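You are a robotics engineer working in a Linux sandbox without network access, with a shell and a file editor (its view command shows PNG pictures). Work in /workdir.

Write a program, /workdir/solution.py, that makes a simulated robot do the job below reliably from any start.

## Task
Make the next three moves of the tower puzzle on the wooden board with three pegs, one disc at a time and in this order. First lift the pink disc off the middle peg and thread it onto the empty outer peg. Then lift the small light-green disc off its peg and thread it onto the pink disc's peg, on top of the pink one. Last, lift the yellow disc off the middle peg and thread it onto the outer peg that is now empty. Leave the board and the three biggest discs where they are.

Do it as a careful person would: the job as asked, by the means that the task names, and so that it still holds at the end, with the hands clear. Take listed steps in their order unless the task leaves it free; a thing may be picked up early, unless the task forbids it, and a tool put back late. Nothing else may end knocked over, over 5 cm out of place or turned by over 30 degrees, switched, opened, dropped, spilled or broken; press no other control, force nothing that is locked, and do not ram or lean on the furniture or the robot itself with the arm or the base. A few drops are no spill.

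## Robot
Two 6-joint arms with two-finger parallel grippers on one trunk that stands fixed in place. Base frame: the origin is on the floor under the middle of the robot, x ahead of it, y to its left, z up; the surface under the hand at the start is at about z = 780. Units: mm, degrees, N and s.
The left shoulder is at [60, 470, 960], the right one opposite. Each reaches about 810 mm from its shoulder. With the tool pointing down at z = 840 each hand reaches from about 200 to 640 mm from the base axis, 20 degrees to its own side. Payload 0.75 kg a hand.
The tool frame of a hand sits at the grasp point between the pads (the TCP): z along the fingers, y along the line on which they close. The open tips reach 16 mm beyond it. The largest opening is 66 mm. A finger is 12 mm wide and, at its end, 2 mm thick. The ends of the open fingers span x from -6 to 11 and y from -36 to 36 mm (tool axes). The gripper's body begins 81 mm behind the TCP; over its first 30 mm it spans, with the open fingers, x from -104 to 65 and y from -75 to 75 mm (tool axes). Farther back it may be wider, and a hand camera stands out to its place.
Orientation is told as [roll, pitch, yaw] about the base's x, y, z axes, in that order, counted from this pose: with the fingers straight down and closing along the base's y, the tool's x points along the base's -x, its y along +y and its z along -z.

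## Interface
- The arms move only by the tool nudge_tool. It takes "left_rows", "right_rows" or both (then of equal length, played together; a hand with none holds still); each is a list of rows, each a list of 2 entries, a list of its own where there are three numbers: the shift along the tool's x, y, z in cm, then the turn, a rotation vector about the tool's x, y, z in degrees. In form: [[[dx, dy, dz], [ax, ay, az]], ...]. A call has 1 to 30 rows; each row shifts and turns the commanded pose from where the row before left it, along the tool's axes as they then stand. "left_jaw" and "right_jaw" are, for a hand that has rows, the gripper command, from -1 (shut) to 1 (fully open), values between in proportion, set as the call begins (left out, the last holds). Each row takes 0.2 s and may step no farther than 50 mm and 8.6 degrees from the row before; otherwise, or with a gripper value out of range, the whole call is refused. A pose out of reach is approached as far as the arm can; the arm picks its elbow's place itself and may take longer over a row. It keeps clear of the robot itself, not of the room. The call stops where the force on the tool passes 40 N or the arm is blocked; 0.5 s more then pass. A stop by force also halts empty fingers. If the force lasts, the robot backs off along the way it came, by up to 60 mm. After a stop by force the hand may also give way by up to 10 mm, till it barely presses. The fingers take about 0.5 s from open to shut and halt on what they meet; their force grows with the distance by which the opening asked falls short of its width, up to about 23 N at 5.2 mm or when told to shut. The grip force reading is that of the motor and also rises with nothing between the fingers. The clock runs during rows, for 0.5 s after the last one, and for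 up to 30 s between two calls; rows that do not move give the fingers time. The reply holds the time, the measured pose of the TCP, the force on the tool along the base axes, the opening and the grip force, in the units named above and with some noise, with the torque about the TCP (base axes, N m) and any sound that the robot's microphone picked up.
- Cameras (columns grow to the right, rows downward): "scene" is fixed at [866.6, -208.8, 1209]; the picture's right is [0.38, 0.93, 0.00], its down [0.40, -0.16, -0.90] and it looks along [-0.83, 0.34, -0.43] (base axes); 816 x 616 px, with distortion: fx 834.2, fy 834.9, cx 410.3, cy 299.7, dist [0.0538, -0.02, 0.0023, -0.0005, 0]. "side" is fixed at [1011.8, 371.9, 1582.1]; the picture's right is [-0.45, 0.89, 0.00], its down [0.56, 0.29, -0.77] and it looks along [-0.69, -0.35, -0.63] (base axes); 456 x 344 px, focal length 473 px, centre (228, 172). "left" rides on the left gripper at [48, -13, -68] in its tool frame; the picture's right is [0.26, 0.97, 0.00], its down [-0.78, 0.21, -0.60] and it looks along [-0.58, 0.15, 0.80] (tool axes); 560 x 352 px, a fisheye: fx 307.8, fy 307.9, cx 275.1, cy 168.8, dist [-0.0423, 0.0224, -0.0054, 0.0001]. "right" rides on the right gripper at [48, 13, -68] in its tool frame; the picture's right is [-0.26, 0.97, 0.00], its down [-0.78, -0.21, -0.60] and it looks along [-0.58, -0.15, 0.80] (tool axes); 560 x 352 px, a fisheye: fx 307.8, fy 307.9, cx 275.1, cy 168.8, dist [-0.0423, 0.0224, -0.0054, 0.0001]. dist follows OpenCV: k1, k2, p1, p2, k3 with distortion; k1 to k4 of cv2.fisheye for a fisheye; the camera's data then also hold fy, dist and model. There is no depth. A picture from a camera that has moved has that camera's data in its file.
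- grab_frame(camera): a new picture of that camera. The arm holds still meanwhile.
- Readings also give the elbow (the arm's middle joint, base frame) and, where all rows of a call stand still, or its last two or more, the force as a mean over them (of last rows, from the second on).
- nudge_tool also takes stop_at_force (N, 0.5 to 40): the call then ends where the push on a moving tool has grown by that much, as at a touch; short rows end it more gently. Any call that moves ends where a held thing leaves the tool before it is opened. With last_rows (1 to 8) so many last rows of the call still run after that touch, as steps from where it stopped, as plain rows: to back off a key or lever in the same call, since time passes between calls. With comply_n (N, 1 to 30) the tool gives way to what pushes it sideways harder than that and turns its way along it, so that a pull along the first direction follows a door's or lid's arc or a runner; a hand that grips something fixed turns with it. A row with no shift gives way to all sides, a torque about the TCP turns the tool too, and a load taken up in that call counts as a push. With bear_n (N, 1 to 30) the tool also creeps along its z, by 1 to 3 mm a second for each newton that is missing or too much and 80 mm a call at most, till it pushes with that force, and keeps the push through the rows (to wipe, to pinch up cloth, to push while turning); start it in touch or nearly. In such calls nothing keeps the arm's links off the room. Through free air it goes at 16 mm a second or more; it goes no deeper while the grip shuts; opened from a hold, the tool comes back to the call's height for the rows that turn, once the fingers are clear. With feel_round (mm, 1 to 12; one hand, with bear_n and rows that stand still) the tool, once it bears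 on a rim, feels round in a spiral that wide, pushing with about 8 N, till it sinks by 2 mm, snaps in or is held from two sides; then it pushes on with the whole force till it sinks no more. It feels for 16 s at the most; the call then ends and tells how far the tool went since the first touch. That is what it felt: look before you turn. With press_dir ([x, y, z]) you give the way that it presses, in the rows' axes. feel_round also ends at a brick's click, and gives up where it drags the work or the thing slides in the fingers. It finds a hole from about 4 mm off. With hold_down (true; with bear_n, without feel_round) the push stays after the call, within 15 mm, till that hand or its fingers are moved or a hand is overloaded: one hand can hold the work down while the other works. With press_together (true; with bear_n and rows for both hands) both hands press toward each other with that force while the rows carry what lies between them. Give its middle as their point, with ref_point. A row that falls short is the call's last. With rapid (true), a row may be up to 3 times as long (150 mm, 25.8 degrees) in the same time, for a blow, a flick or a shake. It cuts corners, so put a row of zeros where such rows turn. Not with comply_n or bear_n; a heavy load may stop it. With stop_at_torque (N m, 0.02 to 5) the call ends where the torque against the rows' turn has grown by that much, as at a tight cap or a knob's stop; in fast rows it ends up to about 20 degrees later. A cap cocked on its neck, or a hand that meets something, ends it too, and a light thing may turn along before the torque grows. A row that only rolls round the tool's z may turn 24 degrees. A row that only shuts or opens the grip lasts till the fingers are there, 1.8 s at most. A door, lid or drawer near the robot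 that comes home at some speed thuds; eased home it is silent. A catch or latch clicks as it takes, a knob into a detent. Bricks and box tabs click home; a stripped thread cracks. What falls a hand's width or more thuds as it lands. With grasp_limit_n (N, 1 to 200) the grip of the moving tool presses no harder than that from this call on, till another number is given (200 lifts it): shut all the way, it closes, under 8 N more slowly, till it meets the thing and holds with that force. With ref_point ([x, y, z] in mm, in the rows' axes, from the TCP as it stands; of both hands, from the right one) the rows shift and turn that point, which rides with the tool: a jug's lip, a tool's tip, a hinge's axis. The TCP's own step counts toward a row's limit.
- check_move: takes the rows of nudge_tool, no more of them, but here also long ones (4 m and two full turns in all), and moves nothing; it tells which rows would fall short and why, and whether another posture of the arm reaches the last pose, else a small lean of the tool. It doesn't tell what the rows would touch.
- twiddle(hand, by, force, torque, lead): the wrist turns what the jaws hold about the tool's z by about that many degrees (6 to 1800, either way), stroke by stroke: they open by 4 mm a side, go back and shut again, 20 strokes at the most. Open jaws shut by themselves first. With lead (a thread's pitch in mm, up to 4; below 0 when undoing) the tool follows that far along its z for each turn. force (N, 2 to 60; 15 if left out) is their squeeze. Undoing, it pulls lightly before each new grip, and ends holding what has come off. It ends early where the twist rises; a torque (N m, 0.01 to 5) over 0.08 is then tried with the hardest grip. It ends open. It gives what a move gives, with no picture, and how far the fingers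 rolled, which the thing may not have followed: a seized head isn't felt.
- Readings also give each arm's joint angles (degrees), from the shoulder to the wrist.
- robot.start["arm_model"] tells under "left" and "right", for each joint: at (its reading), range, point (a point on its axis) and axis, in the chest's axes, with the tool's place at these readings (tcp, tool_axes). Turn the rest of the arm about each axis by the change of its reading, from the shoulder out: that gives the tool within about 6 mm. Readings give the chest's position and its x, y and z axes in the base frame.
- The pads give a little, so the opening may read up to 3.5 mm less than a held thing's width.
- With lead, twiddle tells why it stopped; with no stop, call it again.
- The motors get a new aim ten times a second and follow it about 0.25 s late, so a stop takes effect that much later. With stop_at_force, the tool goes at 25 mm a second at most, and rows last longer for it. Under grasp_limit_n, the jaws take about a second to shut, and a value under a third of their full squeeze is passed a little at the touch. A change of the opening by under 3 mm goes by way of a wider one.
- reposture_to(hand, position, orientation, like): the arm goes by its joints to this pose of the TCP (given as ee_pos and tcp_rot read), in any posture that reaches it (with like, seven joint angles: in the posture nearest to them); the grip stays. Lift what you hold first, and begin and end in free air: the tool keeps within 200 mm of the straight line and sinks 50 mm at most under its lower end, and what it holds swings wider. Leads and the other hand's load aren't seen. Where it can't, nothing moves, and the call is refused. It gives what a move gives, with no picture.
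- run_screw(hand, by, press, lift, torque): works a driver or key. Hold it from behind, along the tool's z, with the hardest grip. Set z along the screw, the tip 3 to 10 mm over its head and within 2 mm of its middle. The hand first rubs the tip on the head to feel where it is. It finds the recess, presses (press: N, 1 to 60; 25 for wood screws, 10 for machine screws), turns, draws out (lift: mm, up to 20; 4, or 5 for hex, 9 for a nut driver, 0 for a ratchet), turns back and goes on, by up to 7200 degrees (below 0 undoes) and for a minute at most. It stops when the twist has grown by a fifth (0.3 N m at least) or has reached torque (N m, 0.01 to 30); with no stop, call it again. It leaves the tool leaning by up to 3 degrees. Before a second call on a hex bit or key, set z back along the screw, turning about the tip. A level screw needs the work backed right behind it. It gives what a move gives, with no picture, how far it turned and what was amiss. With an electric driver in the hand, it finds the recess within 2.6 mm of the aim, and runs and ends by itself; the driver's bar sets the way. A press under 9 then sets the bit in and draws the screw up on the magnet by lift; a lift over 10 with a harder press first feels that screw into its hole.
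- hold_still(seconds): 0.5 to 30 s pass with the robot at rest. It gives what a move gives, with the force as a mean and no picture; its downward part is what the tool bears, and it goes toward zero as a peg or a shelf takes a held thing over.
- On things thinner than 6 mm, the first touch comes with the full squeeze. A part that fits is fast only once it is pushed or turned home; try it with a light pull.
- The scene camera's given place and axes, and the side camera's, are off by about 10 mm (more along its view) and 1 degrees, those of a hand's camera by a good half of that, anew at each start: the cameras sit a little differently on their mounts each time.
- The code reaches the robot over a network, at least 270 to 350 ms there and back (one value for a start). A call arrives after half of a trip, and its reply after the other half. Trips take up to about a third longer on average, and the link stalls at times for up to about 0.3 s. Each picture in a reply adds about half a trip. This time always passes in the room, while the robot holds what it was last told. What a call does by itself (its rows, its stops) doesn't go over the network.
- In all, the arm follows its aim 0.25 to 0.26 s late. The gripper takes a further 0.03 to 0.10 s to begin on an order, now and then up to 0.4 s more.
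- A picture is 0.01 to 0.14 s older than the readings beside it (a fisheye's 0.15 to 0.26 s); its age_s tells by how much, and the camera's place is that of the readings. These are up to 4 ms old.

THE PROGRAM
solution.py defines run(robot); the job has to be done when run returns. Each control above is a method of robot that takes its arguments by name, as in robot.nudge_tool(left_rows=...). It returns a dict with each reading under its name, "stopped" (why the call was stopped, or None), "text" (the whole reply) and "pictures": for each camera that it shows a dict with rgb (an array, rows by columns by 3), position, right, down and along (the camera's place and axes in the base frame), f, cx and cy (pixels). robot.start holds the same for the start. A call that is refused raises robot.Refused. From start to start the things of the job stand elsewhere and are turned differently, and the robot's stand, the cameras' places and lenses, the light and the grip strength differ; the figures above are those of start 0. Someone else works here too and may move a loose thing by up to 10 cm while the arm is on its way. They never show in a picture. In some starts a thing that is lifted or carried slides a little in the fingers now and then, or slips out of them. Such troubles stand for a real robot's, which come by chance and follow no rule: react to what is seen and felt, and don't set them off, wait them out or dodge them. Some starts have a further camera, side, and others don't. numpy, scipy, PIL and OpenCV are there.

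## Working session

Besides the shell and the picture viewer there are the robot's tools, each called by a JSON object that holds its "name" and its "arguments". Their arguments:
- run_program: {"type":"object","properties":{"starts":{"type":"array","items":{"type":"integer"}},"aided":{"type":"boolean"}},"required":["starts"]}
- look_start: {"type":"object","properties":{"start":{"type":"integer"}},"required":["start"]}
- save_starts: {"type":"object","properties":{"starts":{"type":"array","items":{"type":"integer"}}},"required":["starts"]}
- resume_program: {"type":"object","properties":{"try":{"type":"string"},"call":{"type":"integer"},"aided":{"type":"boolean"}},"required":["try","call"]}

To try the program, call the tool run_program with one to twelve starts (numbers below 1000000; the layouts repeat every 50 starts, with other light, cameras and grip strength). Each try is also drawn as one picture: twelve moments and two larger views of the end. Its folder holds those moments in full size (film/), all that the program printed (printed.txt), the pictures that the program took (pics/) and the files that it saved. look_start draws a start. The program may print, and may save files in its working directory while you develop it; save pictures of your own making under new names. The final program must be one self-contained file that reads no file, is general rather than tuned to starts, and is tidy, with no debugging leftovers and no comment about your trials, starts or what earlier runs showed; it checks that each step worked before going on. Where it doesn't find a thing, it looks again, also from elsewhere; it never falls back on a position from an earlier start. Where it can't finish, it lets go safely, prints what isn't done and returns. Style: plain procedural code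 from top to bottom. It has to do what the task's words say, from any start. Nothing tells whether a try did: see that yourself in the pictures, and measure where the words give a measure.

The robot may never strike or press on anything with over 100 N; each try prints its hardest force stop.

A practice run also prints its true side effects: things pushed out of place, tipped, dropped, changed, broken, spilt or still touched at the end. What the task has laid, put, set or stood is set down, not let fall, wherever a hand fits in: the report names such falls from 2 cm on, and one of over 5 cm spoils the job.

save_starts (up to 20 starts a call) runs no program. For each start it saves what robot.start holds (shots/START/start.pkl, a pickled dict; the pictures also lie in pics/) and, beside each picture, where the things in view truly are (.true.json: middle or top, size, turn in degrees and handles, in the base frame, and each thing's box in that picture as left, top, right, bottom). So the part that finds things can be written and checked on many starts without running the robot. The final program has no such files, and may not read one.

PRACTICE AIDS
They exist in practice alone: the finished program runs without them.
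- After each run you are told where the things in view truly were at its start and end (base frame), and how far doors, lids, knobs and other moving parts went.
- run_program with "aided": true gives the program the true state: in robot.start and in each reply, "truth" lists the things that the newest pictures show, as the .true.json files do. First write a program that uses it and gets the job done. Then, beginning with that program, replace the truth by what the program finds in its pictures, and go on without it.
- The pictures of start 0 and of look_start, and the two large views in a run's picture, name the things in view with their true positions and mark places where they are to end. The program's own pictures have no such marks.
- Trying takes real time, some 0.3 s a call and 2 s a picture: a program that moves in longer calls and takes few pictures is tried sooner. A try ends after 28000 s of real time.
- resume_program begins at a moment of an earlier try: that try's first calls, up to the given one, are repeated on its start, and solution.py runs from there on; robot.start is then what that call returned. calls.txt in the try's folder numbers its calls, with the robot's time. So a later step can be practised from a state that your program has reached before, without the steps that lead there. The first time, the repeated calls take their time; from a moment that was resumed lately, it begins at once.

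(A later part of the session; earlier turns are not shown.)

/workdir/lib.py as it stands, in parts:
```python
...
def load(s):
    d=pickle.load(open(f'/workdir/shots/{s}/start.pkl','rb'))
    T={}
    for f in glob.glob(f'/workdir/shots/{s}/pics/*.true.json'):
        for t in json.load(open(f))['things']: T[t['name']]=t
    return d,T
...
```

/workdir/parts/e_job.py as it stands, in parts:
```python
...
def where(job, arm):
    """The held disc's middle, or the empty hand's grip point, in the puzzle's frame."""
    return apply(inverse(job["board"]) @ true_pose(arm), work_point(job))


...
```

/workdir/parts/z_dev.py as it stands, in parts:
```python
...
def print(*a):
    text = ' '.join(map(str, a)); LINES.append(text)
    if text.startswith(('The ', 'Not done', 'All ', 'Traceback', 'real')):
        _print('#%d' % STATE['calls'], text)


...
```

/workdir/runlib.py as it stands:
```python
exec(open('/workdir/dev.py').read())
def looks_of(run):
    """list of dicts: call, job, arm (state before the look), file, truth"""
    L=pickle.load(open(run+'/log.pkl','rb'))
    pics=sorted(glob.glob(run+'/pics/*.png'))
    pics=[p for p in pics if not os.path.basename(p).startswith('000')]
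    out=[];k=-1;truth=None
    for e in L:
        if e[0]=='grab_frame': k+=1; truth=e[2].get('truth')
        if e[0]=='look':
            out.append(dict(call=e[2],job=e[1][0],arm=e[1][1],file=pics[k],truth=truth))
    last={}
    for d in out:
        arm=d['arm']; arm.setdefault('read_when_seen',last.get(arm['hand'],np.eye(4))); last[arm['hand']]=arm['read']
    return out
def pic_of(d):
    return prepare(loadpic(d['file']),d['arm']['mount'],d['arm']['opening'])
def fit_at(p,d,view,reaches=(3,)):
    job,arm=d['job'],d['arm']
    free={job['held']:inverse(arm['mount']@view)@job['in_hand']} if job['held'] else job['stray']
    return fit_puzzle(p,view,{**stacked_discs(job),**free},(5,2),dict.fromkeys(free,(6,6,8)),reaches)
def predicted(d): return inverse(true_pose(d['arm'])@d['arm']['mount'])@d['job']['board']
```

View /workdir/dbg/z.png

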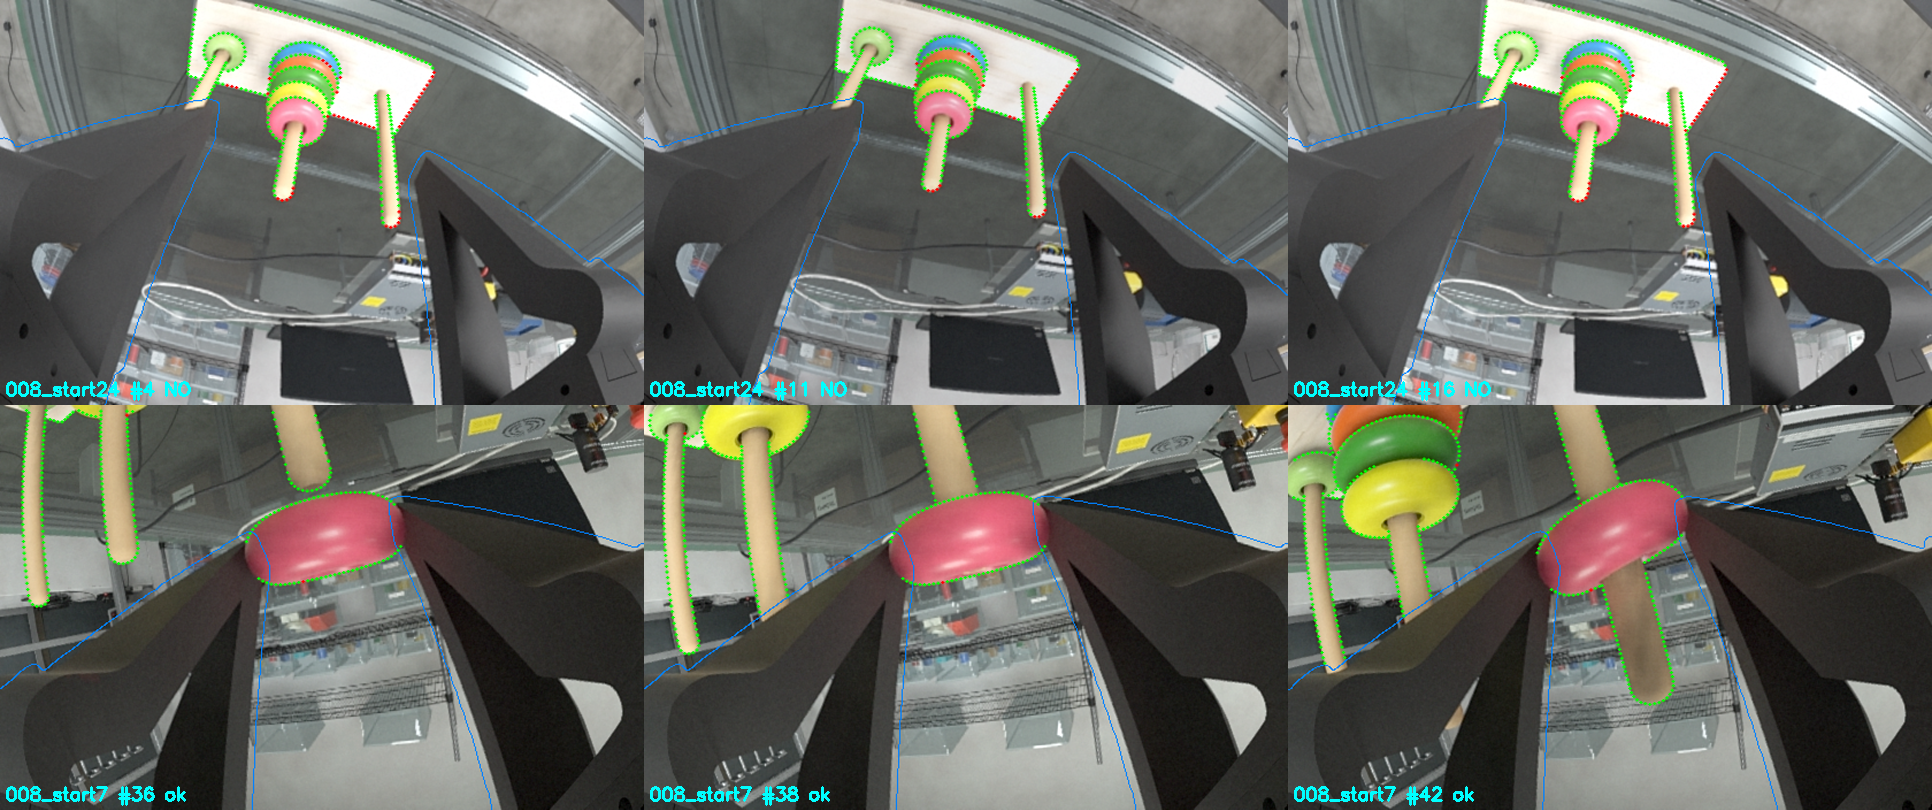

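```bash
cd /workdir && cat > inhand.py <<'E'
exec(open('/workdir/runlib.py').read())
for run in sys.argv[1:]:
    Ls=looks_of(run); prev=None; out=[]
    for a,b in zip(Ls,Ls[1:]):
        if a['job']['held'] and b['job']['held']==a['job']['held']:
            f,g=a['job']['in_hand'],b['job']['in_hand']; d=g[:3,3]-f[:3,3]; r=np.degrees(np.cross(f[:3,2],g[:3,2]))
            if prev and (np.linalg.norm(d)>0.8 or np.linalg.norm(r)>3.5):
                out.append('   #%d %s at%s d%s r%s w%.1f>%.1f'%(a['call'],a['job']['held'],where(b['job'],a['arm']).round(),d.round(1),r.round(),prev['arm']['opening'],a['arm']['opening']))
            prev=a
        else: prev=None
    print(run); print('\n'.join(out)) if out else None
E
python3 inhand.py runs/008* runs/006*
python3 - <<'E'
import pickle
L=pickle.load(open('/workdir/runs/008_start7/log.pkl','rb')); n=0
for e in L:
    if e[0]=='look': continue
    n+=1
    if e[0]=='nudge_tool' and 22<=n<=58: r=e[2]; print(n,r['clock'],len(e[1]['right_rows']),r['right_force'],r['right_grip_width'],r['right_gripper_force'],r['right_ee_pos'])
E
```

```text
runs/008_start14
   #78 light-green at[  0. -69.  39.] d[-0.   0.1  0.1] r[ 3.  3. -2.] w33.0>33.0
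   #91 light-green at[  1.  65. 157.] d[ 0.5 -0.1  1.4] r[ 13.   0. -10.] w32.4>31.2
   #166 yellow at[ -1. -70.  10.] d[ 0.6 -0.4 -0.7] r[-1. -0.  0.] w41.4>41.4
runs/008_start2
runs/008_start20
runs/008_start21
runs/008_start24
runs/008_start3
   #46 pink at[-0. 69. 44.] d[0.8 0.2 1. ] r[ 4. -1. -2.] w37.3>36.8
runs/008_start31
   #79 light-green at[ -1. -69.  59.] d[ 0.6 -0.5 -0.9] r[-1.  0.  1.] w32.3>32.3
runs/008_start34
   #79 light-green at[ -1. -69.  40.] d[ 0.7 -0.1 -1.1] r[-1.  0.  1.] w32.4>32.4
runs/008_start39
   #79 light-green at[  2. -67.  36.] d[-0.6  0.2  0.9] r[ 1. -1. -1.] w33.0>33.0
   #104 light-green at[ 1. 70. 34.] d[-0.7  0.2  1. ] r[ 1. -0. -1.] w32.8>32.8
   #164 yellow at[ -0. -69.   8.] d[ 0.4  0.1 -0.8] r[-0.  1.  0.] w41.8>41.8
runs/008_start41
   #104 light-green at[-0. 69. 33.] d[-0.8  0.2  1. ] r[ 1. -1. -1.] w32.5>32.5
runs/008_start5
   #78 light-green at[  2. -66.  36.] d[-0.8  0.3  1.1] r[ 1. -2. -1.] w32.4>32.4
   #105 light-green at[ 2. 69. 33.] d[-0.8  0.4  1.1] r[ 1. -1. -1.] w32.4>32.4
   #150 yellow at[  0. -66.  15.] d[-0.5  0.1  1. ] r[ 0. -1. -0.] w42.3>42.3
runs/008_start7
   #40 pink at[  0.  68. 109.] d[ 0.4 -0.   0.2] r[  9.  -0. -13.] w37.2>36.0
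   #46 pink at[-0. 69. 48.] d[-0.8  0.  -0.7] r[-2.  0.  3.] w36.0>36.5
runs/006_start10
   #33 pink at[  0.  69. 155.] d[0.4 0.  0.4] r[ 9.  0. -6.] w37.2>36.5
   #96 light-green at[ -1. -69.  38.] d[ 0.5 -0.4 -1. ] r[-1.  2.  1.] w32.7>32.7
runs/006_start13
   #86 light-green at[  1. -68.  39.] d[-0.9 -0.2  0.3] r[ 0.  1. -1.] w32.4>32.4
runs/006_start3
   #32 pink at[  0.  68. 157.] d[ 1.5 -0.   0.6] r[ 8.  1. -7.] w37.3>36.3
runs/006_start30
22 34.9 3 [5.3, 8.8, -2.6] 37.8 30.2 [420.9, -55.2, 869.2]
24 37.0 3 [1.4, 1.2, -8.7] 37.8 30.1 [420.5, -53.8, 874.1]
25 39.0 6 [-0.6, -0.9, -10.2] 37.8 30.1 [422.1, -53.8, 901.7]
27 41.7 6 [0.9, -1.6, -9.4] 37.8 30.4 [420.5, -55.5, 929.5]
29 44.2 6 [-0.3, -1.1, -9.4] 37.2 30.4 [420.1, -53.6, 956.7]
31 46.7 5 [-10.1, -27.6, -2.7] 37.2 29.8 [423.3, 14.6, 956.9]
33 49.0 4 [0.9, 3.4, 4.6] 37.2 29.8 [421.8, 17.4, 942.6]
35 51.0 3 [-10.3, -27.1, -2.0] 37.2 30.5 [422.8, 17.2, 944.2]
37 53.4 5 [1.2, 5.9, 5.8] 37.2 30.0 [423.3, 17.3, 923.2]
39 56.0 6 [0.0, 4.1, 10.3] 36.0 30.1 [423.9, 18.8, 907.7]
41 58.5 5 [-10.4, -25.1, 8.0] 36.0 29.8 [423.8, 21.8, 891.3]
43 61.3 7 [-8.9, -27.6, 10.0] 36.0 30.4 [424.2, 23.1, 868.3]
45 64.2 7 [-10.1, -19.9, 12.7] 36.5 30.5 [425.3, 21.9, 847.3]
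47 66.9 6 [2.4, 7.1, 6.0] 36.5 30.3 [424.3, 21.7, 820.3]
49 69.0 3 [-1.6, -0.9, 10.9] 36.5 29.9 [424.1, 20.9, 808.3]
51 71.2 3 [10.9, 28.8, -7.5] 36.5 30.4 [423.6, 20.5, 808.4]
53 73.2 3 [11.2, 29.9, -10.5] 36.5 30.3 [421.3, 17.7, 809.9]
55 75.4 3 [11.2, 29.0, -9.1] 36.5 30.4 [419.9, 16.0, 813.1]
57 77.5 3 [-5.3, -7.6, 10.1] 36.2 29.8 [420.0, 15.8, 808.4]
```

```bash
cd /workdir && cat > t1.py <<'E'
exec(open('/workdir/runlib.py').read())
d=looks_of('runs/008_start24')[0]; p=pic_of(d)
hsv=cv2.cvtColor(p['smooth']/255,cv2.COLOR_RGB2HSV)
print(hsv[185,333:346].round(2).T); print(hsv[192,335:346].round(2).T); print(hsv[80,300:380:8].round(2).T); print(hsv[60,180:380:20].round(2).T)
# exposure over starts
out=[]
for s in range(50):
    d,T=load(s)
    for h in ('left','right'):
        im=d['pictures'][h]['rgb']; out.append((np.median(im[:120].mean(2)),(im.min(2)>235).mean(),s,h))
out.sort(); print([(int(a),s,h[0]) for a,b,s,h in out[:8]]); print([(int(a),s,h[0]) for a,b,s,h in out[-10:]], np.median([o[0] for o in out]))
E
python3 t1.py
```

```text
[[30.31 30.92 31.09 31.55 32.65 34.3  36.47 39.37 42.17 45.   47.87 50.46 52.74]
 [ 0.36  0.38  0.37  0.35  0.34  0.32  0.3   0.28  0.26  0.24  0.23  0.21  0.2 ]
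 [ 0.61  0.67  0.76  0.85  0.92  0.97  0.99  1.    1.    1.    1.    1.    0.99]]
[[33.15 35.94 39.78 45.29 51.22 56.64 59.32 59.7  59.77 59.23 57.31]
 [ 0.3   0.28  0.24  0.21  0.18  0.15  0.13  0.11  0.11  0.11  0.11]
 [ 0.87  0.93  0.98  1.    1.    1.    1.    1.    1.    1.    0.97]]
[[223.68  62.99  59.99  34.54  31.54  60.52  22.33 270.01  12.92  84.17]
 [  0.     0.     0.01   0.09   0.35   0.03   0.     0.     0.     0.07]
 [  1.     1.     1.     1.     0.84   1.     1.     1.     1.     0.34]]
[[ 31.93  84.2   33.78  16.22 106.99  20.2   28.66 349.09 359.55 334.48]
 [  0.29   0.28   0.09   0.76   0.66   0.49   0.1    0.     0.     0.  ]
 [  0.87   0.81   0.97   0.74   0.71   0.99   0.94   1.     1.     1.  ]]
[(39, 29, 'l'), (50, 18, 'l'), (51, 5, 'l'), (54, 14, 'l'), (54, 1, 'l'), (57, 4, 'r'), (57, 6, 'r'), (57, 20, 'l')]
[(82, 24, 'l'), (84, 48, 'l'), (84, 21, 'l'), (85, 39, 'r'), (85, 12, 'r'), (85, 16, 'l'), (87, 16, 'r'), (88, 43, 'l'), (89, 48, 'r'), (90, 24, 'r')] 70.83333333333334
```

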